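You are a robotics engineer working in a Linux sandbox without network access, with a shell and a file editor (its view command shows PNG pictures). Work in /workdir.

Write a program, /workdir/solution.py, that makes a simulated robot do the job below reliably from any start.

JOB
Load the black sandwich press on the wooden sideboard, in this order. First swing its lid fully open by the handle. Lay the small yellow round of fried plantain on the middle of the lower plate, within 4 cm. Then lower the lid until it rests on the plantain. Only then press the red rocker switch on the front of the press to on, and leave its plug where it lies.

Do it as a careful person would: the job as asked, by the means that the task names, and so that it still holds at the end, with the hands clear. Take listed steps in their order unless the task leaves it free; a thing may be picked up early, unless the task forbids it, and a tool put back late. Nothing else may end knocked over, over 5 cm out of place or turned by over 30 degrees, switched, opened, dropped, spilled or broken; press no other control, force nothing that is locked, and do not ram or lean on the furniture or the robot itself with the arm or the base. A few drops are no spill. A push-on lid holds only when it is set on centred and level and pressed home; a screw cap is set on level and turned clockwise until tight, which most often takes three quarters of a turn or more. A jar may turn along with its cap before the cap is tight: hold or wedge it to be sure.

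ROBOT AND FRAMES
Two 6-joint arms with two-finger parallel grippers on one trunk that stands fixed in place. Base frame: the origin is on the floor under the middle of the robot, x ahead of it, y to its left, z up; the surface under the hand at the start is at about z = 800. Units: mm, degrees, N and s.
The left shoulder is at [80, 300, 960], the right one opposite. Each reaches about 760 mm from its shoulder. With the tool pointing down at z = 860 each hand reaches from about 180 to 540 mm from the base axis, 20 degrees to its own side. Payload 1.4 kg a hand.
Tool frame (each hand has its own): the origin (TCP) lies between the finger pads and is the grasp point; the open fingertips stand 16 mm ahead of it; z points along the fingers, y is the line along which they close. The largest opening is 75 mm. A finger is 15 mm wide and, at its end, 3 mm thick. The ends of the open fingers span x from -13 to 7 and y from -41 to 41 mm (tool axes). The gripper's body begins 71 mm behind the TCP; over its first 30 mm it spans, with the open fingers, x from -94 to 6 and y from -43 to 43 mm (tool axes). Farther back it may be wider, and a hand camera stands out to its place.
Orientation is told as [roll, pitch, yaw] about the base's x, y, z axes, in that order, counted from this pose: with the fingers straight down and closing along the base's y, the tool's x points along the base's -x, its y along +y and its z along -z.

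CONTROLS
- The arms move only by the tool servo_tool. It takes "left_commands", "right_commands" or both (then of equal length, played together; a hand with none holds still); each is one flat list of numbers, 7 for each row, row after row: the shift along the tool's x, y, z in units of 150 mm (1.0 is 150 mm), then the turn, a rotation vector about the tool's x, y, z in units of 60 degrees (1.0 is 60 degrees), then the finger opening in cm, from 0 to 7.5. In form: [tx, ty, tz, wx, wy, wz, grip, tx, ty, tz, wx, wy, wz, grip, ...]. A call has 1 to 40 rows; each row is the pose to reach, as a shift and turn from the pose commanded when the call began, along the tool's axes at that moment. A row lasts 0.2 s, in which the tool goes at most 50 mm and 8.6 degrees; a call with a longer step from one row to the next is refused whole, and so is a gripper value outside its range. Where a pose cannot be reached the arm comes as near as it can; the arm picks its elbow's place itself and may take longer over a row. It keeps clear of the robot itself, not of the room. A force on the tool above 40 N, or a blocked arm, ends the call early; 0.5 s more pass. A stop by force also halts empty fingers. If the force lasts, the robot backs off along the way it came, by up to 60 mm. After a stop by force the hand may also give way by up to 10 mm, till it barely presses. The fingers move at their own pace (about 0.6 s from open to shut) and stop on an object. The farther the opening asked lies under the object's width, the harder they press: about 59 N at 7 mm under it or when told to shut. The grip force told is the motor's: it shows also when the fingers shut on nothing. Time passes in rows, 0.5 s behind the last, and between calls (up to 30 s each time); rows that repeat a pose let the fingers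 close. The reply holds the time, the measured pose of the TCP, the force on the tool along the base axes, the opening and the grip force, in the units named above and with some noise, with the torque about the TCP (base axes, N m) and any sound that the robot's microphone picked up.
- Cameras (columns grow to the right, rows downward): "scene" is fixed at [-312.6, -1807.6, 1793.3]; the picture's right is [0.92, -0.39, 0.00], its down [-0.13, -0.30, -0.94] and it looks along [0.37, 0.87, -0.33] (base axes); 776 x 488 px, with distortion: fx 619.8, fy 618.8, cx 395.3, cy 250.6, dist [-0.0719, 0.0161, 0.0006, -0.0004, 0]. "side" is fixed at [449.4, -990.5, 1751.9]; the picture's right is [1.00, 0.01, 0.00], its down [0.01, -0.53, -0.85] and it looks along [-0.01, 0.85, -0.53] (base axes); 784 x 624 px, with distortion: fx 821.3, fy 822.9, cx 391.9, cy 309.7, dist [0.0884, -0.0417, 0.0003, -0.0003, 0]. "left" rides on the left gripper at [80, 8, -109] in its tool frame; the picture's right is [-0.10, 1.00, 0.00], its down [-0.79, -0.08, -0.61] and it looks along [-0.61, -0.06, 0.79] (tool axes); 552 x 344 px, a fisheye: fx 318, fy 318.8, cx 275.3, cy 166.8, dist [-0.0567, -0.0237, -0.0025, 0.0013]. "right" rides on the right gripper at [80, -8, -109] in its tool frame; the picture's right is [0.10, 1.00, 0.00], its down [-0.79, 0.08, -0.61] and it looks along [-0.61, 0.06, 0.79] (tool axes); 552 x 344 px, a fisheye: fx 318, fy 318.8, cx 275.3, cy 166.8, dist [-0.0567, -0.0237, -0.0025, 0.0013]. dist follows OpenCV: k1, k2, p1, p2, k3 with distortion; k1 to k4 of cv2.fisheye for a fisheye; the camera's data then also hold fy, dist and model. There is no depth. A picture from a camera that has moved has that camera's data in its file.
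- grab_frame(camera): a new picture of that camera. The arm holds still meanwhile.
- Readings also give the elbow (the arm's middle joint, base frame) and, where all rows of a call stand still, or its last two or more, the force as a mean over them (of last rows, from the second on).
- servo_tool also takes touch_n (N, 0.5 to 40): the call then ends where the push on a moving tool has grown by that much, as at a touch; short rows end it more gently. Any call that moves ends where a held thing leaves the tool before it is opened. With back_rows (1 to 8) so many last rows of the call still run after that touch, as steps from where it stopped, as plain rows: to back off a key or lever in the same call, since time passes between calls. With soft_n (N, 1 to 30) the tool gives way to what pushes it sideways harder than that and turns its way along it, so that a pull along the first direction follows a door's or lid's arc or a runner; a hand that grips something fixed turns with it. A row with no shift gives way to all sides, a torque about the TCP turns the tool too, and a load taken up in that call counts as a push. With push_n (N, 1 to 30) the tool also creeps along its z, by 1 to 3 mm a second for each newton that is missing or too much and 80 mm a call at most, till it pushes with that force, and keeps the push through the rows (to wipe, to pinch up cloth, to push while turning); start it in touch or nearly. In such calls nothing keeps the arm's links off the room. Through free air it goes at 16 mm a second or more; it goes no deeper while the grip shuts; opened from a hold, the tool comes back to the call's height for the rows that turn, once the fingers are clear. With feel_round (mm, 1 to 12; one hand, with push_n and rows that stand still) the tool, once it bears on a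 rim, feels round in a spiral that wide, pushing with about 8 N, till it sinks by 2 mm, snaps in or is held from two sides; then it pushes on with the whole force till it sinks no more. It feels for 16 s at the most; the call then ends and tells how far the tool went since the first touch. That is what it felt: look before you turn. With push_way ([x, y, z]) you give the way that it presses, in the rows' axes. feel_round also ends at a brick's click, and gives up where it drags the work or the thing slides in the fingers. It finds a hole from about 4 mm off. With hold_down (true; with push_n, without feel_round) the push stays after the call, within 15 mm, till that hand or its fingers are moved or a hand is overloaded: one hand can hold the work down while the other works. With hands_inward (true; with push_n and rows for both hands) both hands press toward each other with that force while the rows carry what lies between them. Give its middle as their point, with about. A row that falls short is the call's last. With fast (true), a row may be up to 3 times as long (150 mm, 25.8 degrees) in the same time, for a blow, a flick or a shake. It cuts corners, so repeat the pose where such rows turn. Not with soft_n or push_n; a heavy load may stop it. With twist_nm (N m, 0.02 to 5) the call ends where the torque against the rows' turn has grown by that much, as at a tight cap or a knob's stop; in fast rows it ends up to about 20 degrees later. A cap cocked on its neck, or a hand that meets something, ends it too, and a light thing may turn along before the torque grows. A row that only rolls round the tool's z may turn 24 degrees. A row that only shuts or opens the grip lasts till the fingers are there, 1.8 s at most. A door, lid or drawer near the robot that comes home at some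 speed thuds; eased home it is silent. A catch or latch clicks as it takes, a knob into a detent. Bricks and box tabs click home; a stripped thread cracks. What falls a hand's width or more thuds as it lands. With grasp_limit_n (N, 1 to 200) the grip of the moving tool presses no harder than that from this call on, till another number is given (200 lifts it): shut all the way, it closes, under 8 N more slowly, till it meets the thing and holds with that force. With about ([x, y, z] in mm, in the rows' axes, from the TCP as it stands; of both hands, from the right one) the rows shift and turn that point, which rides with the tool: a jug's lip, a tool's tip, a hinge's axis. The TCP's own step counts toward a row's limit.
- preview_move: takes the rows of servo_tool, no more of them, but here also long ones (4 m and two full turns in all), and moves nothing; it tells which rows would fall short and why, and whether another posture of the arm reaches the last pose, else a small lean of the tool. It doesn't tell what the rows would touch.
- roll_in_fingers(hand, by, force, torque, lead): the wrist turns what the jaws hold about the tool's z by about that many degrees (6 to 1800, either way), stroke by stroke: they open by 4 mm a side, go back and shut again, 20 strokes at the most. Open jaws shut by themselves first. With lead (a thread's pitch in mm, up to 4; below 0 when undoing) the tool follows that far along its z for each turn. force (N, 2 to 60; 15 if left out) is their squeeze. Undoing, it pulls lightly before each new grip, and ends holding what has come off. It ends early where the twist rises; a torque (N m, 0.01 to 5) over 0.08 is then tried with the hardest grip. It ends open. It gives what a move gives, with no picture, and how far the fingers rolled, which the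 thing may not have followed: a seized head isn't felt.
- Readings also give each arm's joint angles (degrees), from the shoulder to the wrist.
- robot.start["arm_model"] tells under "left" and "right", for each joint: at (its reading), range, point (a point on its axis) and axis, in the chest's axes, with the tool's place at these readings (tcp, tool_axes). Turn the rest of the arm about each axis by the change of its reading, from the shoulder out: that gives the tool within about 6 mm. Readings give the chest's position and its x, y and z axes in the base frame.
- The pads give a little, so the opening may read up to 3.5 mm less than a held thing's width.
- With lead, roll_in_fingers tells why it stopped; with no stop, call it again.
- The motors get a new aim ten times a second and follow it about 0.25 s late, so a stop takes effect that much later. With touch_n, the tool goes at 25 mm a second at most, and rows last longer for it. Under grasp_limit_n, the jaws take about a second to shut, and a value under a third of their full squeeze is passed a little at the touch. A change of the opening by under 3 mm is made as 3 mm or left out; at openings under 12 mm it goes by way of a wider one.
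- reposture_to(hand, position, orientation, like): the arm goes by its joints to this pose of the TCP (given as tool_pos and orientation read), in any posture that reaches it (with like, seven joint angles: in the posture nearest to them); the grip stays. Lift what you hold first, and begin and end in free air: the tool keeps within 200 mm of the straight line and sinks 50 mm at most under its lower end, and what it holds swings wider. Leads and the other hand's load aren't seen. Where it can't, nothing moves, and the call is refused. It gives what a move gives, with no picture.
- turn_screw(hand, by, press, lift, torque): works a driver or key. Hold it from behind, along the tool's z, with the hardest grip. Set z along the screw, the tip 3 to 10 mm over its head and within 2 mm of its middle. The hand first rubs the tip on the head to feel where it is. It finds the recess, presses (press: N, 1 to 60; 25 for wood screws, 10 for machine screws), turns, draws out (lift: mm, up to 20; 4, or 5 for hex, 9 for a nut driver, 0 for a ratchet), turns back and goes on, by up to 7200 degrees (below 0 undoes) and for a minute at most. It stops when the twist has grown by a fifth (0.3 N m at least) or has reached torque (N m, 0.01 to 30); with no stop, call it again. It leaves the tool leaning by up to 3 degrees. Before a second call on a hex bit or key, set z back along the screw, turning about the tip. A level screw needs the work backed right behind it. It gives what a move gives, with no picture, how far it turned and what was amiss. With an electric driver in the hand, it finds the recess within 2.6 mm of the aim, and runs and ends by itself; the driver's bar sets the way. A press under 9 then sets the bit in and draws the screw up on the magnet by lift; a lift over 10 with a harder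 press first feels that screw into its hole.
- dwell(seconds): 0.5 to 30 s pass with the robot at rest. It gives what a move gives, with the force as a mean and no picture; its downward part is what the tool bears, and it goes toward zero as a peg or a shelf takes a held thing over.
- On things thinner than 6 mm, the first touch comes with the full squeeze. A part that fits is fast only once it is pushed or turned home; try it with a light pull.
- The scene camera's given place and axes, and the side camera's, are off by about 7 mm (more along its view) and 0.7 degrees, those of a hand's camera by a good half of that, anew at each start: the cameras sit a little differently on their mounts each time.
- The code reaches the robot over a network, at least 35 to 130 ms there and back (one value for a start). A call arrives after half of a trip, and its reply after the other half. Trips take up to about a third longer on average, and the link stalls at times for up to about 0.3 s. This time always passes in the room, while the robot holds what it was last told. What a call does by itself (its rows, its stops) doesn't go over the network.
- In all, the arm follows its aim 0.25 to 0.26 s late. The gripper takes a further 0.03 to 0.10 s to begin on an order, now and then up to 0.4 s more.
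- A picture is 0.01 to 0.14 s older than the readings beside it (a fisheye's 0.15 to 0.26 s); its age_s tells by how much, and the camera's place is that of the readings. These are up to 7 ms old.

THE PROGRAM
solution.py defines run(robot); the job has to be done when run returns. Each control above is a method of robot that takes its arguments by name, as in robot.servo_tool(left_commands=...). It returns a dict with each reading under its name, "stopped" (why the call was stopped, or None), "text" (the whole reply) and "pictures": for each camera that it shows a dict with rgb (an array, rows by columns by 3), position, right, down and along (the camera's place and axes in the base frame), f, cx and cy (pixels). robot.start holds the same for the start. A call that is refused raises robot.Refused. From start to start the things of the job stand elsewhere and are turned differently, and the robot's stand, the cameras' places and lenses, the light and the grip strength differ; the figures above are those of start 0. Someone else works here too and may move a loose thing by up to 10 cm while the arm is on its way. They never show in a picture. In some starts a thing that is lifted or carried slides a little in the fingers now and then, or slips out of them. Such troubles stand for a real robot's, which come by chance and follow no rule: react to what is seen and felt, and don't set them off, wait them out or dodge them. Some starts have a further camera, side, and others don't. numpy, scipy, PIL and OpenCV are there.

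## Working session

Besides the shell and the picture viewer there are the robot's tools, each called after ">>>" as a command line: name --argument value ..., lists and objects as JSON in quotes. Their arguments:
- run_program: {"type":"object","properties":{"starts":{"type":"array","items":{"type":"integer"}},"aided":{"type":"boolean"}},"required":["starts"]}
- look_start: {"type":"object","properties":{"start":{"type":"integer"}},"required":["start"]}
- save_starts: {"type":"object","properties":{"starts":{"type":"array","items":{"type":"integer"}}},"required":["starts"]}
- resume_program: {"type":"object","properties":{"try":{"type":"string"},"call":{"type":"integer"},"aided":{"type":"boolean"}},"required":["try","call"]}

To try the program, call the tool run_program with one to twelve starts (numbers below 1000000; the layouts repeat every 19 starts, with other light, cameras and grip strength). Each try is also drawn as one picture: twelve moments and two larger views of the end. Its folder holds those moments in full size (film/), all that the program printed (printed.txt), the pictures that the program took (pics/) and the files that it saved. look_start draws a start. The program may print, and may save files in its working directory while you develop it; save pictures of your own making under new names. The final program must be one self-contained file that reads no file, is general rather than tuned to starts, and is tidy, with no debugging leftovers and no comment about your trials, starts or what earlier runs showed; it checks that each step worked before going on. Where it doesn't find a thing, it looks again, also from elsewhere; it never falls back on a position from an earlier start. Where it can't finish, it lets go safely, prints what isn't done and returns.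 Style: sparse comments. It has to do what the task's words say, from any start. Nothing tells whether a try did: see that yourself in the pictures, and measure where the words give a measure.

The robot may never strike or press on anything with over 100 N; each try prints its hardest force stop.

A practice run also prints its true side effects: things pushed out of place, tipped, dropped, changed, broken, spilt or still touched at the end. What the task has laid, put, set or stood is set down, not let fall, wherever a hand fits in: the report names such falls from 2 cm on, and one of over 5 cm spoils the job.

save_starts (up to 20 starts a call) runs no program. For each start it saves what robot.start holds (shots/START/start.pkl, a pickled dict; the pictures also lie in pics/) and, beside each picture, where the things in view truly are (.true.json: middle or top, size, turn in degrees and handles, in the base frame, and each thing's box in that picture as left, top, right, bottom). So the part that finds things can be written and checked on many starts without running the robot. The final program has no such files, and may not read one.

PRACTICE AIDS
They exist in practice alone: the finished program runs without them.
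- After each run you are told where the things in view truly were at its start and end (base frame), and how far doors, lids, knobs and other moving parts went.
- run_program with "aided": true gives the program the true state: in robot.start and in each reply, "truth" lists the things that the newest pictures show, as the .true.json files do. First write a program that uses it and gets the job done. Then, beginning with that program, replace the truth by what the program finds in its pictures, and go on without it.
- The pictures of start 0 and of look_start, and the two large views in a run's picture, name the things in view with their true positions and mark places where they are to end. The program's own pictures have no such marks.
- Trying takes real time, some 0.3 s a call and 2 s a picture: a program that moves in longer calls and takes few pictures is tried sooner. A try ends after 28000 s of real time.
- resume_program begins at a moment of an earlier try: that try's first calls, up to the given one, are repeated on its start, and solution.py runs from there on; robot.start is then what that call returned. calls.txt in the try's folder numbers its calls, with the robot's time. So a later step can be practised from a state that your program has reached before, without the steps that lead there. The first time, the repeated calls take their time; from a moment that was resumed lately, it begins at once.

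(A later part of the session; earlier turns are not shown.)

```bash
cd /workdir; cat > truth.py <<'E'
import json,glob,pickle
def truth(s):
    d={}
    for f in glob.glob(f'shots/{s}/pics/*.true.json'):
        for t in json.load(open(f))['things']:
            d[t['name']]=t
    return d
if __name__=='__main__':
  for s in range(19):
    d=truth(s); st=pickle.load(open(f'shots/{s}/start.pkl','rb'))
    print('==',s,list(st['pictures']),st['left_tool_pos'],st['right_tool_pos'],st['chest position'],'scene',st['pictures']['scene']['position'], st['pictures'].get('side',{}).get('position'))
    for n,t in d.items():
        if 'press' in n or 'plantain' in n:
            print('   ',n,{k:v for k,v in t.items() if k not in('name','box','moves','tilt','corners')})
    print('    others',[(n,t['centre']) for n,t in d.items() if not('press' in n or 'plantain' in n) and 'size' in t])
E
python3 truth.py
```

```text
== 0 ['scene', 'right', 'left', 'side'] [397.0, 300.9, 884.9] [397.5, -299.1, 883.9] [0.0, -0.1, 960.1] scene [ -312.6 -1807.6  1793.3] [ 449.4 -990.5 1751.9]
    sandwich press plate {'centre': [522.0, 63.0, 893.0], 'handles': [[494.0, -95.0, 885.0]], 'axis': [-0.98, 0.17, 0.0], 'pivot': [547.0, 201.0, 871.0], 'now': -0.0, 'shut_open': [0.0, 100.0]}
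    fried plantain round {'centre': [346.0, -134.0, 811.0], 'size': [32.0, 32.0, 22.0], 'yaw': -71.0, 'foot_top_z': [800.0, 822.0]}
    sandwich press switch {'centre': [611.0, -69.0, 828.0], 'handles': [[610.0, -71.0, 821.0]], 'axis': [0.98, -0.17, 0.0], 'pivot': [611.0, -67.0, 828.0], 'now': -7.0, 'shut_open': [-7.0, 7.0]}
    sandwich press plug {'centre': [429.0, 270.0, 821.0], 'size': [36.0, 40.0, 43.0], 'yaw': -90.0, 'foot_top_z': [799.0, 844.0]}
    sandwich press cord {'centre': [453.0, 244.0, 837.0], 'top_z': 874.0}
    sandwich press {'centre': [526.0, 85.0, 834.0], 'size': [300.0, 263.0, 67.0], 'yaw': -10.0, 'foot_top_z': [800.0, 867.0]}
    others [('storm lantern', [550.0, 380.0, 897.0]), ('storm lantern plug', [738.0, 250.0, 1000.0]), ('radio', [602.0, -621.0, 896.0]), ('coin', [394.0, -704.0, 811.0]), ('trinket dish', [410.0, -720.0, 812.0])]
== 1 ['scene', 'right', 'left', 'side'] [395.6, 300.5, 886.1] [397.4, -302.5, 884.2] [0.1, -0.2, 959.9] scene [ -316.5 -1869.7  1601.8] [  99.2 -174.2 2227.6]
    sandwich press plate {'centre': [522.0, 63.0, 893.0], 'handles': [[494.0, -95.0, 885.0]], 'axis': [-0.98, 0.17, 0.0], 'pivot': [547.0, 201.0, 871.0], 'now': -0.0, 'shut_open': [0.0, 100.0]}
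    fried plantain round {'centre': [435.0, -140.0, 811.0], 'size': [32.0, 32.0, 22.0], 'yaw': 115.0, 'foot_top_z': [800.0, 822.0]}
    sandwich press switch {'centre': [611.0, -69.0, 828.0], 'handles': [[610.0, -71.0, 821.0]], 'axis': [0.98, -0.17, 0.0], 'pivot': [611.0, -67.0, 828.0], 'now': -7.0, 'shut_open': [-7.0, 7.0]}
    sandwich press plug {'centre': [429.0, 270.0, 821.0], 'size': [36.0, 40.0, 43.0], 'yaw': -90.0, 'foot_top_z': [799.0, 844.0]}
    sandwich press cord {'centre': [453.0, 244.0, 837.0], 'top_z': 874.0}
    sandwich press {'centre': [526.0, 85.0, 834.0], 'size': [300.0, 263.0, 67.0], 'yaw': -10.0, 'foot_top_z': [800.0, 867.0]}
    others [('storm lantern', [550.0, 380.0, 897.0]), ('storm lantern plug', [738.0, 250.0, 1000.0]), ('radio', [602.0, -621.0, 896.0]), ('coin', [394.0, -704.0, 811.0]), ('trinket dish', [410.0, -720.0, 812.0]), ('door key', [410.0, -720.0, 812.0])]
== 2 ['scene', 'right', 'left', 'side'] [306.4, 300.0, 884.8] [396.9, -300.5, 884.4] [0.1, 0.1, 960.1] scene [  25.3   69.7 2244.2] [ 135.2 -700.2 2047.8]
    sandwich press plate {'centre': [522.0, 113.0, 893.0], 'handles': [[494.0, -45.0, 885.0]], 'axis': [-0.98, 0.17, 0.0], 'pivot': [547.0, 251.0, 871.0], 'now': -0.0, 'shut_open': [0.0, 100.0]}
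    fried plantain round {'centre': [349.0, -226.0, 811.0], 'size': [32.0, 32.0, 22.0], 'yaw': 94.0, 'foot_top_z': [800.0, 822.0]}
    sandwich press switch {'centre': [611.0, -19.0, 828.0], 'handles': [[610.0, -21.0, 821.0]], 'axis': [0.98, -0.17, 0.0], 'pivot': [611.0, -17.0, 828.0], 'now': -7.0, 'shut_open': [-7.0, 7.0]}
    sandwich press plug {'centre': [429.0, 320.0, 821.0], 'size': [36.0, 40.0, 43.0], 'yaw': -90.0, 'foot_top_z': [799.0, 844.0]}
    sandwich press cord {'centre': [453.0, 294.0, 837.0], 'top_z': 874.0}
    sandwich press {'centre': [526.0, 135.0, 834.0], 'size': [300.0, 263.0, 67.0], 'yaw': -10.0, 'foot_top_z': [800.0, 867.0]}
    others [('storm lantern', [550.0, 430.0, 897.0]), ('radio', [602.0, -571.0, 896.0]), ('coin', [432.0, -670.0, 809.0]), ('trinket dish', [410.0, -670.0, 812.0]), ('door key', [410.0, -670.0, 812.0])]
== 3 ['scene', 'right', 'left', 'side'] [302.2, 301.1, 887.9] [397.8, -303.1, 884.4] [0.1, -0.0, 960.0] scene [  576.8 -1131.9  1587. ] [  95.2 -389.9 1825.7]
    sandwich press plate {'centre': [522.0, 163.0, 893.0], 'handles': [[494.0, 5.0, 885.0]], 'axis': [-0.98, 0.17, 0.0], 'pivot': [547.0, 301.0, 871.0], 'now': -0.0, 'shut_open': [0.0, 100.0]}
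    fried plantain round {'centre': [497.0, -135.0, 811.0], 'size': [32.0, 32.0, 22.0], 'yaw': 87.0, 'foot_top_z': [800.0, 822.0]}
    sandwich press switch {'centre': [611.0, 31.0, 828.0], 'handles': [[610.0, 29.0, 821.0]], 'axis': [0.98, -0.17, 0.0], 'pivot': [611.0, 33.0, 828.0], 'now': -7.0, 'shut_open': [-7.0, 7.0]}
    sandwich press plug {'centre': [429.0, 370.0, 821.0], 'size': [36.0, 40.0, 43.0], 'yaw': -90.0, 'foot_top_z': [799.0, 844.0]}
    sandwich press cord {'centre': [453.0, 344.0, 837.0], 'top_z': 874.0}
    sandwich press {'centre': [526.0, 185.0, 834.0], 'size': [300.0, 263.0, 67.0], 'yaw': -10.0, 'foot_top_z': [800.0, 867.0]}
    others [('radio', [602.0, -521.0, 896.0]), ('storm lantern', [550.0, 480.0, 897.0]), ('coin', [432.0, -620.0, 809.0]), ('trinket dish', [410.0, -620.0, 812.0]), ('door key', [410.0, -620.0, 812.0])]
== 4 ['scene', 'right', 'left', 'side'] [294.1, 378.5, 884.9] [397.2, -301.6, 884.5] [0.1, 0.0, 960.0] scene [ 336.7   38.5 1980.7] [ 555.5 -585.  1701. ]
    sandwich press plate {'centre': [472.0, 113.0, 893.0], 'handles': [[444.0, -45.0, 885.0]], 'axis': [-0.98, 0.17, 0.0], 'pivot': [497.0, 251.0, 871.0], 'now': -0.0, 'shut_open': [0.0, 100.0]}
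    fried plantain round {'centre': [442.0, -94.0, 811.0], 'size': [32.0, 32.0, 22.0], 'yaw': 82.0, 'foot_top_z': [800.0, 822.0]}
    sandwich press switch {'centre': [561.0, -19.0, 828.0], 'handles': [[560.0, -21.0, 821.0]], 'axis': [0.98, -0.17, 0.0], 'pivot': [561.0, -17.0, 828.0], 'now': -7.0, 'shut_open': [-7.0, 7.0]}
    sandwich press plug {'centre': [379.0, 320.0, 821.0], 'size': [36.0, 40.0, 43.0], 'yaw': -90.0, 'foot_top_z': [799.0, 844.0]}
    sandwich press cord {'centre': [403.0, 294.0, 837.0], 'top_z': 874.0}
    sandwich press {'centre': [476.0, 135.0, 834.0], 'size': [300.0, 263.0, 67.0], 'yaw': -10.0, 'foot_top_z': [800.0, 867.0]}
    others [('storm lantern', [500.0, 430.0, 897.0]), ('radio', [552.0, -571.0, 896.0]), ('coin', [382.0, -670.0, 809.0]), ('trinket dish', [360.0, -670.0, 812.0])]
== 5 ['scene', 'right', 'left', 'side'] [291.8, 378.9, 885.8] [399.0, -299.8, 884.7] [-0.0, -0.0, 959.9] scene [ 154.7  -76.  1939.7] [-162.5  751.2 1927.6]
    sandwich press plate {'centre': [472.0, 113.0, 893.0], 'handles': [[444.0, -45.0, 885.0]], 'axis': [-0.98, 0.17, 0.0], 'pivot': [497.0, 251.0, 871.0], 'now': -0.0, 'shut_open': [0.0, 100.0]}
    fried plantain round {'centre': [487.0, -182.0, 811.0], 'size': [32.0, 32.0, 22.0], 'yaw': -61.0, 'foot_top_z': [800.0, 822.0]}
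    sandwich press switch {'centre': [561.0, -19.0, 828.0], 'handles': [[560.0, -21.0, 821.0]], 'axis': [0.98, -0.17, 0.0], 'pivot': [561.0, -17.0, 828.0], 'now': -7.0, 'shut_open': [-7.0, 7.0]}
    sandwich press plug {'centre': [379.0, 320.0, 821.0], 'size': [36.0, 40.0, 43.0], 'yaw': -90.0, 'foot_top_z': [799.0, 844.0]}
    sandwich press cord {'centre': [403.0, 294.0, 837.0], 'top_z': 874.0}
    sandwich press {'centre': [476.0, 135.0, 834.0], 'size': [300.0, 263.0, 67.0], 'yaw': -10.0, 'foot_top_z': [800.0, 867.0]}
    others [('storm lantern', [500.0, 430.0, 897.0]), ('radio', [552.0, -571.0, 896.0]), ('coin', [382.0, -670.0, 809.0])]
== 6 ['scene', 'right', 'left', 'side'] [307.2, 302.5, 884.6] [396.8, -300.0, 884.0] [0.0, 0.1, 960.0] scene [ 615.  -824.6 1277.2] [ 619.5 -788.9 2013.8]
    sandwich press plate {'centre': [522.0, 113.0, 893.0], 'handles': [[494.0, -45.0, 885.0]], 'axis': [-0.98, 0.17, 0.0], 'pivot': [547.0, 251.0, 871.0], 'now': -0.0, 'shut_open': [0.0, 100.0]}
    fried plantain round {'centre': [340.0, -233.0, 811.0], 'size': [32.0, 32.0, 22.0], 'yaw': -86.0, 'foot_top_z': [800.0, 822.0]}
    sandwich press switch {'centre': [611.0, -19.0, 828.0], 'handles': [[610.0, -21.0, 821.0]], 'axis': [0.98, -0.17, 0.0], 'pivot': [611.0, -17.0, 828.0], 'now': -7.0, 'shut_open': [-7.0, 7.0]}
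    sandwich press plug {'centre': [429.0, 320.0, 821.0], 'size': [36.0, 40.0, 43.0], 'yaw': -90.0, 'foot_top_z': [799.0, 844.0]}
    sandwich press cord {'centre': [453.0, 294.0, 837.0], 'top_z': 874.0}
    sandwich press {'centre': [526.0, 135.0, 834.0], 'size': [300.0, 263.0, 67.0], 'yaw': -10.0, 'foot_top_z': [800.0, 867.0]}
    others [('storm lantern', [550.0, 430.0, 897.0]), ('radio', [602.0, -571.0, 896.0]), ('coin', [432.0, -670.0, 809.0]), ('trinket dish', [410.0, -670.0, 812.0]), ('door key', [410.0, -670.0, 812.0])]
== 7 ['scene', 'right', 'left', 'side'] [306.8, 300.2, 885.5] [398.5, -300.0, 884.7] [0.1, 0.0, 959.9] scene [ 668.5 -830.9 1299.5] [ 646.4 -846.  1981.8]
    sandwich press plate {'centre': [572.0, 113.0, 893.0], 'handles': [[544.0, -45.0, 885.0]], 'axis': [-0.98, 0.17, 0.0], 'pivot': [597.0, 251.0, 871.0], 'now': -0.0, 'shut_open': [0.0, 100.0]}
    fried plantain round {'centre': [481.0, -203.0, 811.0], 'size': [32.0, 32.0, 22.0], 'yaw': -162.0, 'foot_top_z': [800.0, 822.0]}
    sandwich press switch {'centre': [661.0, -19.0, 828.0], 'handles': [[660.0, -21.0, 821.0]], 'axis': [0.98, -0.17, 0.0], 'pivot': [661.0, -17.0, 828.0], 'now': -7.0, 'shut_open': [-7.0, 7.0]}
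    sandwich press plug {'centre': [479.0, 320.0, 821.0], 'size': [36.0, 40.0, 43.0], 'yaw': -90.0, 'foot_top_z': [799.0, 844.0]}
    sandwich press cord {'centre': [503.0, 294.0, 837.0], 'top_z': 874.0}
    sandwich press {'centre': [576.0, 135.0, 834.0], 'size': [300.0, 263.0, 67.0], 'yaw': -10.0, 'foot_top_z': [800.0, 867.0]}
    others [('storm lantern', [600.0, 430.0, 897.0]), ('coin', [482.0, -670.0, 809.0]), ('radio', [652.0, -571.0, 896.0]), ('trinket dish', [460.0, -670.0, 812.0]), ('door key', [460.0, -670.0, 812.0])]
== 8 ['scene', 'right', 'left', 'side'] [305.3, 300.2, 884.6] [396.9, -299.9, 884.6] [0.0, 0.0, 960.0] scene [ 183.2  -49.3 1930. ] [ 628.2 -587.2 1717.5]
    sandwich press plate {'centre': [522.0, 113.0, 893.0], 'handles': [[494.0, -45.0, 885.0]], 'axis': [-0.98, 0.17, 0.0], 'pivot': [547.0, 251.0, 871.0], 'now': -0.0, 'shut_open': [0.0, 100.0]}
    fried plantain round {'centre': [505.0, -172.0, 811.0], 'size': [32.0, 32.0, 22.0], 'yaw': 135.0, 'foot_top_z': [800.0, 822.0]}
    sandwich press switch {'centre': [611.0, -19.0, 828.0], 'handles': [[610.0, -21.0, 821.0]], 'axis': [0.98, -0.17, 0.0], 'pivot': [611.0, -17.0, 828.0], 'now': -7.0, 'shut_open': [-7.0, 7.0]}
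    sandwich press plug {'centre': [429.0, 320.0, 821.0], 'size': [36.0, 40.0, 43.0], 'yaw': -90.0, 'foot_top_z': [799.0, 844.0]}
    sandwich press cord {'centre': [453.0, 294.0, 837.0], 'top_z': 874.0}
    sandwich press {'centre': [526.0, 135.0, 834.0], 'size': [300.0, 263.0, 67.0], 'yaw': -10.0, 'foot_top_z': [800.0, 867.0]}
    others [('storm lantern', [550.0, 430.0, 897.0]), ('radio', [602.0, -571.0, 896.0]), ('coin', [432.0, -670.0, 809.0]), ('trinket dish', [410.0, -670.0, 812.0]), ('door key', [410.0, -670.0, 812.0])]
== 9 ['scene', 'right', 'left', 'side'] [306.0, 300.6, 884.3] [396.5, -303.1, 884.3] [0.0, 0.0, 959.8] scene [ 373.7   88.1 1967.8] [  570.5 -1059.5  1690.7]
    sandwich press plate {'centre': [522.0, 113.0, 893.0], 'handles': [[494.0, -45.0, 885.0]], 'axis': [-0.98, 0.17, 0.0], 'pivot': [547.0, 251.0, 871.0], 'now': -0.0, 'shut_open': [0.0, 100.0]}
    fried plantain round {'centre': [516.0, -196.0, 811.0], 'size': [32.0, 32.0, 22.0], 'yaw': 174.0, 'foot_top_z': [800.0, 822.0]}
    sandwich press switch {'centre': [611.0, -19.0, 828.0], 'handles': [[610.0, -21.0, 821.0]], 'axis': [0.98, -0.17, 0.0], 'pivot': [611.0, -17.0, 828.0], 'now': -7.0, 'shut_open': [-7.0, 7.0]}
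    sandwich press plug {'centre': [429.0, 320.0, 821.0], 'size': [36.0, 40.0, 43.0], 'yaw': -90.0, 'foot_top_z': [799.0, 844.0]}
    sandwich press cord {'centre': [453.0, 294.0, 837.0], 'top_z': 874.0}
    sandwich press {'centre': [526.0, 135.0, 834.0], 'size': [300.0, 263.0, 67.0], 'yaw': -10.0, 'foot_top_z': [800.0, 867.0]}
    others [('storm lantern', [550.0, 430.0, 897.0]), ('radio', [602.0, -571.0, 896.0]), ('coin', [432.0, -670.0, 809.0]), ('trinket dish', [410.0, -670.0, 812.0]), ('door key', [410.0, -670.0, 812.0])]
== 10 ['scene', 'right', 'left', 'side'] [306.2, 297.9, 884.9] [397.0, -299.3, 884.4] [-0.1, -0.0, 960.0] scene [ 194.    62.4 1962.2] [ 411.7  751.1 1597.6]
    sandwich press plate {'centre': [522.0, 163.0, 893.0], 'handles': [[494.0, 5.0, 885.0]], 'axis': [-0.98, 0.17, 0.0], 'pivot': [547.0, 301.0, 871.0], 'now': -0.0, 'shut_open': [0.0, 100.0]}
    fried plantain round {'centre': [442.0, -223.0, 811.0], 'size': [32.0, 32.0, 22.0], 'yaw': 147.0, 'foot_top_z': [800.0, 822.0]}
    sandwich press switch {'centre': [611.0, 31.0, 828.0], 'handles': [[610.0, 29.0, 821.0]], 'axis': [0.98, -0.17, 0.0], 'pivot': [611.0, 33.0, 828.0], 'now': -7.0, 'shut_open': [-7.0, 7.0]}
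    sandwich press plug {'centre': [429.0, 370.0, 821.0], 'size': [36.0, 40.0, 43.0], 'yaw': -90.0, 'foot_top_z': [799.0, 844.0]}
    sandwich press cord {'centre': [453.0, 344.0, 837.0], 'top_z': 874.0}
    sandwich press {'centre': [526.0, 185.0, 834.0], 'size': [300.0, 263.0, 67.0], 'yaw': -10.0, 'foot_top_z': [800.0, 867.0]}
    others [('radio', [602.0, -521.0, 896.0]), ('storm lantern', [550.0, 480.0, 897.0]), ('coin', [432.0, -620.0, 809.0]), ('trinket dish', [410.0, -620.0, 812.0]), ('door key', [410.0, -620.0, 812.0])]
== 11 ['scene', 'right', 'left'] [294.5, 377.4, 885.1] [397.2, -297.5, 884.2] [-0.1, -0.0, 960.0] scene [ 263.7    4.6 1968. ] None
    sandwich press plate {'centre': [472.0, 113.0, 893.0], 'handles': [[444.0, -45.0, 885.0]], 'axis': [-0.98, 0.17, 0.0], 'pivot': [497.0, 251.0, 871.0], 'now': -0.0, 'shut_open': [0.0, 100.0]}
    fried plantain round {'centre': [399.0, -190.0, 811.0], 'size': [32.0, 32.0, 22.0], 'yaw': -137.0, 'foot_top_z': [800.0, 822.0]}
    sandwich press switch {'centre': [561.0, -19.0, 828.0], 'handles': [[560.0, -21.0, 821.0]], 'axis': [0.98, -0.17, 0.0], 'pivot': [561.0, -17.0, 828.0], 'now': -7.0, 'shut_open': [-7.0, 7.0]}
    sandwich press plug {'centre': [379.0, 320.0, 821.0], 'size': [36.0, 40.0, 43.0], 'yaw': -90.0, 'foot_top_z': [799.0, 844.0]}
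    sandwich press cord {'centre': [403.0, 294.0, 837.0], 'top_z': 874.0}
    sandwich press {'centre': [476.0, 135.0, 834.0], 'size': [300.0, 263.0, 67.0], 'yaw': -10.0, 'foot_top_z': [800.0, 867.0]}
    others [('storm lantern', [500.0, 430.0, 897.0]), ('radio', [552.0, -571.0, 896.0]), ('trinket dish', [360.0, -670.0, 812.0]), ('storm lantern plug', [688.0, 300.0, 1000.0])]
== 12 ['scene', 'right', 'left', 'side'] [305.2, 300.2, 884.6] [393.7, -299.9, 884.3] [-0.0, 0.2, 960.1] scene [ 586.6 -812.  1360.5] [ 235.6 -460.2 1807.9]
    sandwich press plate {'centre': [522.0, 113.0, 893.0], 'handles': [[494.0, -45.0, 885.0]], 'axis': [-0.98, 0.17, 0.0], 'pivot': [547.0, 251.0, 871.0], 'now': -0.0, 'shut_open': [0.0, 100.0]}
    fried plantain round {'centre': [448.0, -165.0, 811.0], 'size': [32.0, 32.0, 22.0], 'yaw': -139.0, 'foot_top_z': [800.0, 822.0]}
    sandwich press switch {'centre': [611.0, -19.0, 828.0], 'handles': [[610.0, -21.0, 821.0]], 'axis': [0.98, -0.17, 0.0], 'pivot': [611.0, -17.0, 828.0], 'now': -7.0, 'shut_open': [-7.0, 7.0]}
    sandwich press plug {'centre': [429.0, 320.0, 821.0], 'size': [36.0, 40.0, 43.0], 'yaw': -90.0, 'foot_top_z': [799.0, 844.0]}
    sandwich press cord {'centre': [453.0, 294.0, 837.0], 'top_z': 874.0}
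    sandwich press {'centre': [526.0, 135.0, 834.0], 'size': [300.0, 263.0, 67.0], 'yaw': -10.0, 'foot_top_z': [800.0, 867.0]}
    others [('storm lantern', [550.0, 430.0, 897.0]), ('radio', [602.0, -571.0, 896.0]), ('coin', [432.0, -670.0, 809.0]), ('trinket dish', [410.0, -670.0, 812.0]), ('door key', [410.0, -670.0, 812.0])]
== 13 ['scene', 'right', 'left', 'side'] [303.2, 301.9, 889.8] [398.2, -302.8, 884.3] [-0.1, 0.1, 959.9] scene [ 166.5 -144.8 1913.8] [  323.5 -1277.2  2088.2]
    sandwich press plate {'centre': [522.0, 113.0, 893.0], 'handles': [[494.0, -45.0, 885.0]], 'axis': [-0.98, 0.17, 0.0], 'pivot': [547.0, 251.0, 871.0], 'now': -0.0, 'shut_open': [0.0, 100.0]}
    fried plantain round {'centre': [383.0, -227.0, 811.0], 'size': [32.0, 32.0, 22.0], 'yaw': 13.0, 'foot_top_z': [800.0, 822.0]}
    sandwich press switch {'centre': [611.0, -19.0, 828.0], 'handles': [[610.0, -21.0, 821.0]], 'axis': [0.98, -0.17, 0.0], 'pivot': [611.0, -17.0, 828.0], 'now': -7.0, 'shut_open': [-7.0, 7.0]}
    sandwich press plug {'centre': [429.0, 320.0, 821.0], 'size': [36.0, 40.0, 43.0], 'yaw': -90.0, 'foot_top_z': [799.0, 844.0]}
    sandwich press cord {'centre': [453.0, 294.0, 837.0], 'top_z': 874.0}
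    sandwich press {'centre': [526.0, 135.0, 834.0], 'size': [300.0, 263.0, 67.0], 'yaw': -10.0, 'foot_top_z': [800.0, 867.0]}
    others [('storm lantern', [550.0, 430.0, 897.0]), ('radio', [602.0, -571.0, 896.0]), ('coin', [432.0, -670.0, 809.0]), ('trinket dish', [410.0, -670.0, 812.0]), ('door key', [410.0, -670.0, 812.0])]
== 14 ['scene', 'right', 'left', 'side'] [302.7, 301.4, 892.2] [397.3, -301.8, 884.3] [-0.1, 0.1, 960.0] scene [ 234.7   40.2 1945.8] [-113.7 -589.3 2006.3]
    sandwich press plate {'centre': [522.0, 113.0, 893.0], 'handles': [[494.0, -45.0, 885.0]], 'axis': [-0.98, 0.17, 0.0], 'pivot': [547.0, 251.0, 871.0], 'now': -0.0, 'shut_open': [0.0, 100.0]}
    fried plantain round {'centre': [433.0, -267.0, 811.0], 'size': [32.0, 32.0, 22.0], 'yaw': -49.0, 'foot_top_z': [800.0, 822.0]}
    sandwich press switch {'centre': [611.0, -19.0, 828.0], 'handles': [[610.0, -21.0, 821.0]], 'axis': [0.98, -0.17, 0.0], 'pivot': [611.0, -17.0, 828.0], 'now': -7.0, 'shut_open': [-7.0, 7.0]}
    sandwich press plug {'centre': [429.0, 320.0, 821.0], 'size': [36.0, 40.0, 43.0], 'yaw': -90.0, 'foot_top_z': [799.0, 844.0]}
    sandwich press cord {'centre': [453.0, 294.0, 837.0], 'top_z': 874.0}
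    sandwich press {'centre': [526.0, 135.0, 834.0], 'size': [300.0, 263.0, 67.0], 'yaw': -10.0, 'foot_top_z': [800.0, 867.0]}
    others [('storm lantern', [550.0, 430.0, 897.0]), ('radio', [602.0, -571.0, 896.0]), ('coin', [432.0, -670.0, 809.0]), ('trinket dish', [410.0, -670.0, 812.0]), ('door key', [410.0, -670.0, 812.0])]
== 15 ['scene', 'right', 'left', 'side'] [308.0, 299.0, 885.7] [396.9, -299.8, 884.6] [0.1, -0.1, 960.0] scene [ 166.8 -130.8 2298.2] [ 574.5 -782.4 2064.9]
    sandwich press plate {'centre': [572.0, 163.0, 893.0], 'handles': [[544.0, 5.0, 885.0]], 'axis': [-0.98, 0.17, 0.0], 'pivot': [597.0, 301.0, 871.0], 'now': -0.0, 'shut_open': [0.0, 100.0]}
    fried plantain round {'centre': [535.0, -167.0, 811.0], 'size': [32.0, 32.0, 22.0], 'yaw': 1.0, 'foot_top_z': [800.0, 822.0]}
    sandwich press switch {'centre': [661.0, 31.0, 828.0], 'handles': [[660.0, 29.0, 821.0]], 'axis': [0.98, -0.17, 0.0], 'pivot': [661.0, 33.0, 828.0], 'now': -7.0, 'shut_open': [-7.0, 7.0]}
    sandwich press plug {'centre': [479.0, 370.0, 821.0], 'size': [36.0, 40.0, 43.0], 'yaw': -90.0, 'foot_top_z': [799.0, 844.0]}
    sandwich press cord {'centre': [503.0, 344.0, 837.0], 'top_z': 874.0}
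    sandwich press {'centre': [576.0, 185.0, 834.0], 'size': [300.0, 263.0, 67.0], 'yaw': -10.0, 'foot_top_z': [800.0, 867.0]}
    others [('coin', [448.0, -640.0, 809.0]), ('trinket dish', [460.0, -620.0, 812.0]), ('door key', [460.0, -620.0, 812.0]), ('radio', [652.0, -521.0, 896.0]), ('storm lantern', [600.0, 480.0, 897.0])]
== 16 ['scene', 'right', 'left', 'side'] [305.0, 303.1, 884.7] [396.1, -299.8, 884.5] [-0.1, 0.1, 960.1] scene [ 535.5 -798.2 1476.4] [  555.2 -1093.6  2322.9]
    sandwich press plate {'centre': [522.0, 163.0, 893.0], 'handles': [[494.0, 5.0, 885.0]], 'axis': [-0.98, 0.17, 0.0], 'pivot': [547.0, 301.0, 871.0], 'now': -0.0, 'shut_open': [0.0, 100.0]}
    fried plantain round {'centre': [341.0, -146.0, 811.0], 'size': [32.0, 32.0, 22.0], 'yaw': 19.0, 'foot_top_z': [800.0, 822.0]}
    sandwich press switch {'centre': [611.0, 31.0, 828.0], 'handles': [[610.0, 29.0, 821.0]], 'axis': [0.98, -0.17, 0.0], 'pivot': [611.0, 33.0, 828.0], 'now': -7.0, 'shut_open': [-7.0, 7.0]}
    sandwich press plug {'centre': [429.0, 370.0, 821.0], 'size': [36.0, 40.0, 43.0], 'yaw': -90.0, 'foot_top_z': [799.0, 844.0]}
    sandwich press cord {'centre': [453.0, 344.0, 837.0], 'top_z': 874.0}
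    sandwich press {'centre': [526.0, 185.0, 834.0], 'size': [300.0, 263.0, 67.0], 'yaw': -10.0, 'foot_top_z': [800.0, 867.0]}
    others [('storm lantern', [550.0, 480.0, 897.0]), ('radio', [602.0, -521.0, 896.0]), ('coin', [432.0, -620.0, 809.0]), ('trinket dish', [410.0, -620.0, 812.0]), ('door key', [410.0, -620.0, 812.0])]
== 17 ['scene', 'right', 'left', 'side'] [398.3, 299.1, 885.6] [399.0, -297.3, 884.6] [0.1, 0.1, 960.0] scene [  357.4 -2009.8  1631.5] [ 378.5  556.7 1725.3]
    sandwich press plate {'centre': [522.0, 63.0, 893.0], 'handles': [[494.0, -95.0, 885.0]], 'axis': [-0.98, 0.17, 0.0], 'pivot': [547.0, 201.0, 871.0], 'now': -0.0, 'shut_open': [0.0, 100.0]}
    fried plantain round {'centre': [393.0, -135.0, 811.0], 'size': [32.0, 32.0, 22.0], 'yaw': 117.0, 'foot_top_z': [800.0, 822.0]}
    sandwich press switch {'centre': [611.0, -69.0, 828.0], 'handles': [[610.0, -71.0, 821.0]], 'axis': [0.98, -0.17, 0.0], 'pivot': [611.0, -67.0, 828.0], 'now': -7.0, 'shut_open': [-7.0, 7.0]}
    sandwich press plug {'centre': [429.0, 270.0, 821.0], 'size': [36.0, 40.0, 43.0], 'yaw': -90.0, 'foot_top_z': [799.0, 844.0]}
    sandwich press cord {'centre': [453.0, 244.0, 837.0], 'top_z': 874.0}
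    sandwich press {'centre': [526.0, 85.0, 834.0], 'size': [300.0, 263.0, 67.0], 'yaw': -10.0, 'foot_top_z': [800.0, 867.0]}
    others [('storm lantern', [550.0, 380.0, 897.0]), ('storm lantern plug', [738.0, 250.0, 1000.0]), ('radio', [602.0, -621.0, 896.0]), ('coin', [394.0, -704.0, 811.0]), ('trinket dish', [410.0, -720.0, 812.0]), ('door key', [410.0, -720.0, 812.0])]
== 18 ['scene', 'right', 'left', 'side'] [302.8, 301.3, 890.1] [397.8, -300.6, 884.4] [0.0, 0.2, 960.0] scene [-1631.3 -1705.4  1494.7] [ 227.2 -118.8 1921.8]
    sandwich press plate {'centre': [472.0, 63.0, 893.0], 'handles': [[444.0, -95.0, 885.0]], 'axis': [-0.98, 0.17, 0.0], 'pivot': [497.0, 201.0, 871.0], 'now': -0.0, 'shut_open': [0.0, 100.0]}
    fried plantain round {'centre': [374.0, -207.0, 811.0], 'size': [32.0, 32.0, 22.0], 'yaw': 55.0, 'foot_top_z': [800.0, 822.0]}
    sandwich press switch {'centre': [561.0, -69.0, 828.0], 'handles': [[560.0, -71.0, 821.0]], 'axis': [0.98, -0.17, 0.0], 'pivot': [561.0, -67.0, 828.0], 'now': -7.0, 'shut_open': [-7.0, 7.0]}
    sandwich press plug {'centre': [379.0, 270.0, 821.0], 'size': [36.0, 40.0, 43.0], 'yaw': -90.0, 'foot_top_z': [799.0, 844.0]}
    sandwich press cord {'centre': [403.0, 244.0, 837.0], 'top_z': 874.0}
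    sandwich press {'centre': [476.0, 85.0, 834.0], 'size': [300.0, 263.0, 67.0], 'yaw': -10.0, 'foot_top_z': [800.0, 867.0]}
    others [('storm lantern', [500.0, 380.0, 897.0]), ('radio', [552.0, -621.0, 896.0]), ('storm lantern plug', [688.0, 250.0, 1000.0]), ('trinket dish', [360.0, -720.0, 812.0])]
```

```bash
cd /workdir; cat > mont.py <<'E'
import sys,pickle,cv2,numpy as np
def mont(ims,cols,w,out):
    t=[]
    for im in ims:
        h=int(w*0.75)
        s=min(w/im.shape[1],h/im.shape[0]); r=cv2.resize(im,None,fx=s,fy=s,interpolation=cv2.INTER_AREA if s<1 else cv2.INTER_CUBIC)
        c=np.zeros((h,w,3),np.uint8); c[:r.shape[0],:r.shape[1]]=r[:h,:w]; t.append(c)
    while len(t)%cols: t.append(np.zeros_like(t[0]))
    cv2.imwrite(out,np.vstack([np.hstack(t[i:i+cols]) for i in range(0,len(t),cols)])[:,:,::-1])
if __name__=='__main__':
  for cam in ['scene','side','right','left']:
    ims=[]
    for s in range(19):
        st=pickle.load(open(f'shots/{s}/start.pkl','rb'))
        if cam in st['pictures']:
            im=st['pictures'][cam]['rgb'].copy(); cv2.putText(im,str(s),(5,40),0,1.3,(255,255,0),3); ims.append(im)
            if cam in('scene','right'):
                p=st['pictures'][cam]; print(cam,s,im.shape,p['f'],p['model'],p['dist'])
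    mont(ims,5,400,f'/tmp/m_{cam}.png')
E
python3 mont.py
```

```text
scene 0 (488, 776, 3) 619.8 radial [-0.0719  0.0161  0.0006 -0.0004  0.    ]
scene 1 (488, 776, 3) 619.8 radial [-0.0719  0.0161  0.0006 -0.0004  0.    ]
scene 2 (488, 776, 3) 619.8 radial [-0.0719  0.0161  0.0006 -0.0004  0.    ]
scene 3 (488, 776, 3) 619.8 radial [-0.0719  0.0161  0.0006 -0.0004  0.    ]
scene 4 (488, 776, 3) 543.2 radial [-0.0719  0.0161  0.0006 -0.0004  0.    ]
scene 5 (488, 776, 3) 508.7 radial [-0.0719  0.0161  0.0006 -0.0004  0.    ]
scene 6 (488, 776, 3) 466.6 radial [-0.0719  0.0161  0.0006 -0.0004  0.    ]
scene 7 (488, 776, 3) 468.7 radial [-0.0719  0.0161  0.0006 -0.0004  0.    ]
scene 8 (488, 776, 3) 503.3 radial [-0.0719  0.0161  0.0006 -0.0004  0.    ]
scene 9 (488, 776, 3) 594.6 radial [-0.0719  0.0161  0.0006 -0.0004  0.    ]
scene 10 (488, 776, 3) 611.5 radial [-0.0719  0.0161  0.0006 -0.0004  0.    ]
scene 11 (488, 776, 3) 531.0 radial [-0.0719  0.0161  0.0006 -0.0004  0.    ]
scene 12 (488, 776, 3) 468.4 radial [-0.0719  0.0161  0.0006 -0.0004  0.    ]
scene 13 (488, 776, 3) 448.3 radial [-0.0719  0.0161  0.0006 -0.0004  0.    ]
scene 14 (488, 776, 3) 582.3 radial [-0.0719  0.0161  0.0006 -0.0004  0.    ]
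scene 15 (488, 776, 3) 619.8 radial [-0.0719  0.0161  0.0006 -0.0004  0.    ]
scene 16 (488, 776, 3) 483.8 radial [-0.0719  0.0161  0.0006 -0.0004  0.    ]
scene 17 (488, 776, 3) 619.8 radial [-0.0719  0.0161  0.0006 -0.0004  0.    ]
scene 18 (488, 776, 3) 619.8 radial [-0.0719  0.0161  0.0006 -0.0004  0.    ]
right 0 (344, 552, 3) 318.0 fisheye [-0.0567 -0.0237 -0.0025  0.0013]
right 1 (344, 552, 3) 318.0 fisheye [-0.0567 -0.0237 -0.0025  0.0013]
right 2 (344, 552, 3) 318.0 fisheye [-0.0567 -0.0237 -0.0025  0.0013]
right 3 (344, 552, 3) 318.0 fisheye [-0.0567 -0.0237 -0.0025  0.0013]
right 4 (344, 552, 3) 318.0 fisheye [-0.0567 -0.0237 -0.0025  0.0013]
right 5 (344, 552, 3) 318.0 fisheye [-0.0567 -0.0237 -0.0025  0.0013]
right 6 (344, 552, 3) 318.0 fisheye [-0.0567 -0.0237 -0.0025  0.0013]
right 7 (344, 552, 3) 318.0 fisheye [-0.0567 -0.0237 -0.0025  0.0013]
right 8 (344, 552, 3) 318.0 fisheye [-0.0567 -0.0237 -0.0025  0.0013]
right 9 (344, 552, 3) 318.0 fisheye [-0.0567 -0.0237 -0.0025  0.0013]
right 10 (344, 552, 3) 318.0 fisheye [-0.0567 -0.0237 -0.0025  0.0013]
right 11 (344, 552, 3) 318.0 fisheye [-0.0567 -0.0237 -0.0025  0.0013]
right 12 (344, 552, 3) 318.0 fisheye [-0.0567 -0.0237 -0.0025  0.0013]
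right 13 (344, 552, 3) 318.0 fisheye [-0.0567 -0.0237 -0.0025  0.0013]
right 14 (344, 552, 3) 318.0 fisheye [-0.0567 -0.0237 -0.0025  0.0013]
right 15 (344, 552, 3) 318.0 fisheye [-0.0567 -0.0237 -0.0025  0.0013]
right 16 (344, 552, 3) 318.0 fisheye [-0.0567 -0.0237 -0.0025  0.0013]
right 17 (344, 552, 3) 318.0 fisheye [-0.0567 -0.0237 -0.0025  0.0013]
right 18 (344, 552, 3) 318.0 fisheye [-0.0567 -0.0237 -0.0025  0.0013]
```

View /tmp/m_scene.png

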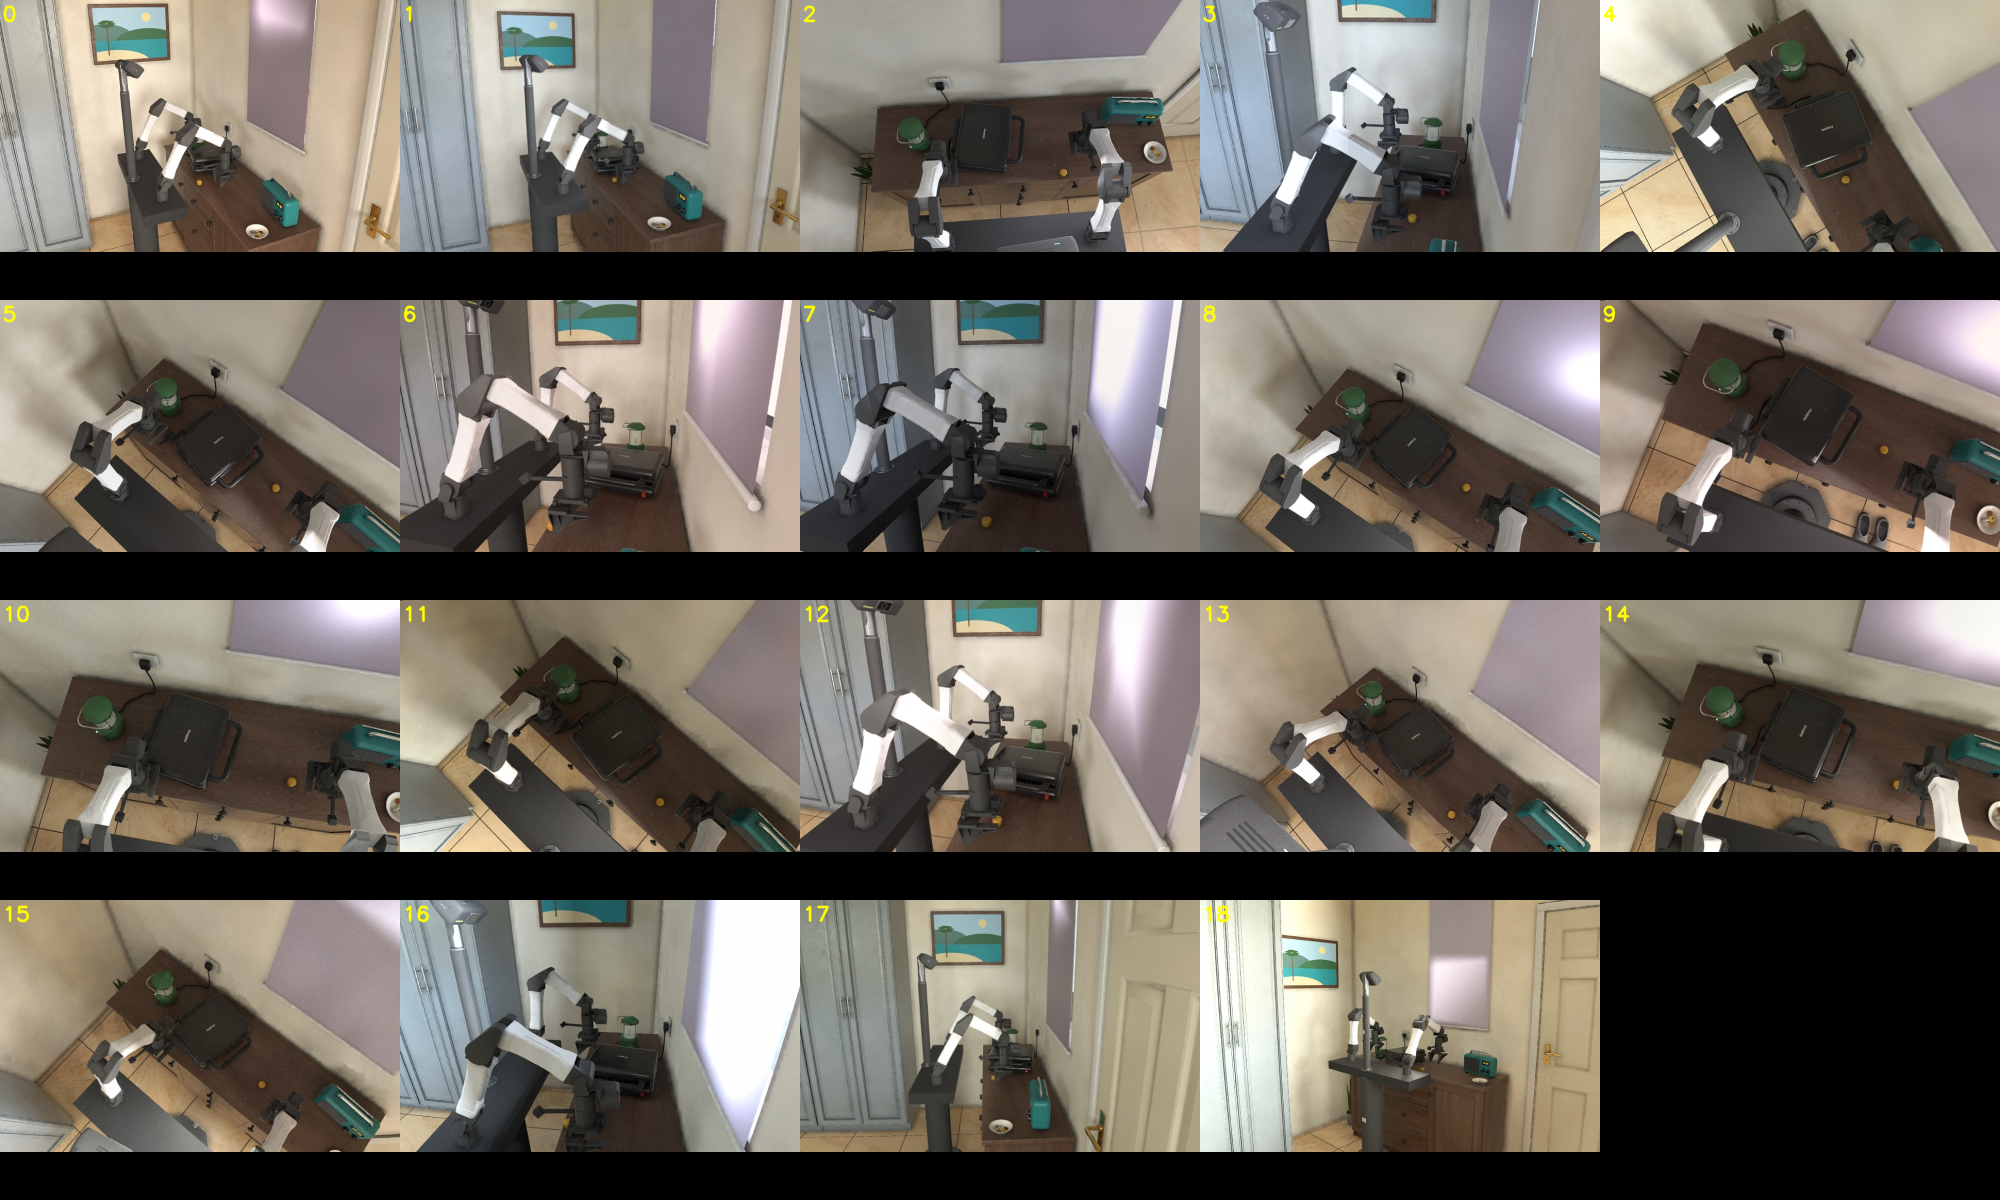

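View /tmp/m_side.png

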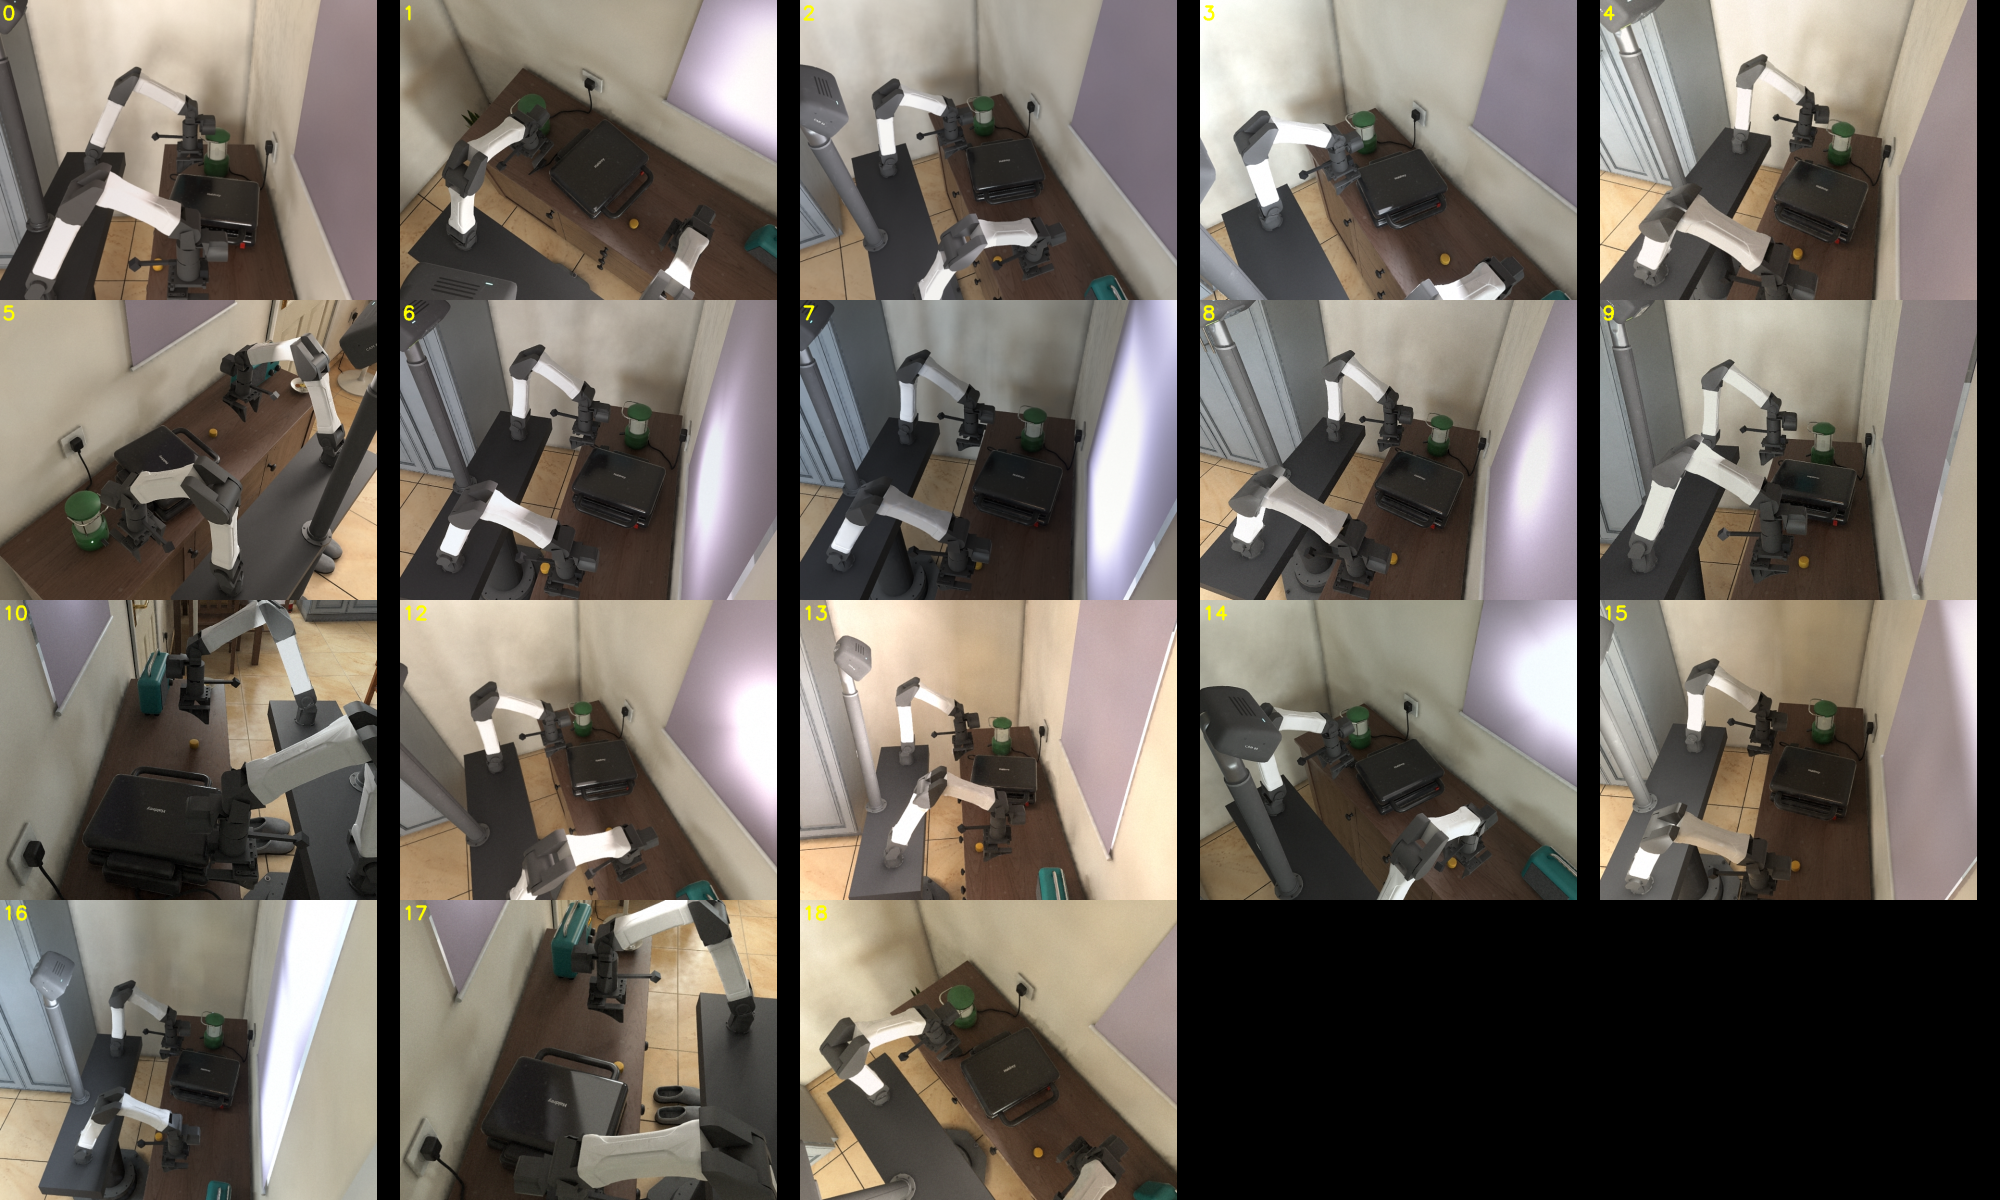

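```bash
cd /workdir; python3 -c "
import pickle,cv2,numpy as np
from mont import mont
from truth import truth
import json
ims=[]
for s,c in [(4,'side'),(6,'scene'),(17,'side'),(10,'side'),(9,'scene'),(8,'side')]:
    st=pickle.load(open(f'shots/{s}/start.pkl','rb'))
    im=st['pictures'][c]['rgb']
    b=[t['box'] for t in json.load(open(f'shots/{s}/pics/000_{c}.true.json'))['things'] if t['name']=='sandwich press plate'][0]
    cx,cy=(b[0]+b[2])//2,(b[1]+b[3])//2+15
    r=int(max(b[2]-b[0],b[3]-b[1])*0.65)
    cr=im[max(0,cy-int(r*.75)):cy+int(r*.75),max(0,cx-r):cx+r]
    ims.append((255*(cr/255.)**0.55).astype(np.uint8))
mont(ims,3,660,'/tmp/a.png')
"
```

```text
(no output)
```

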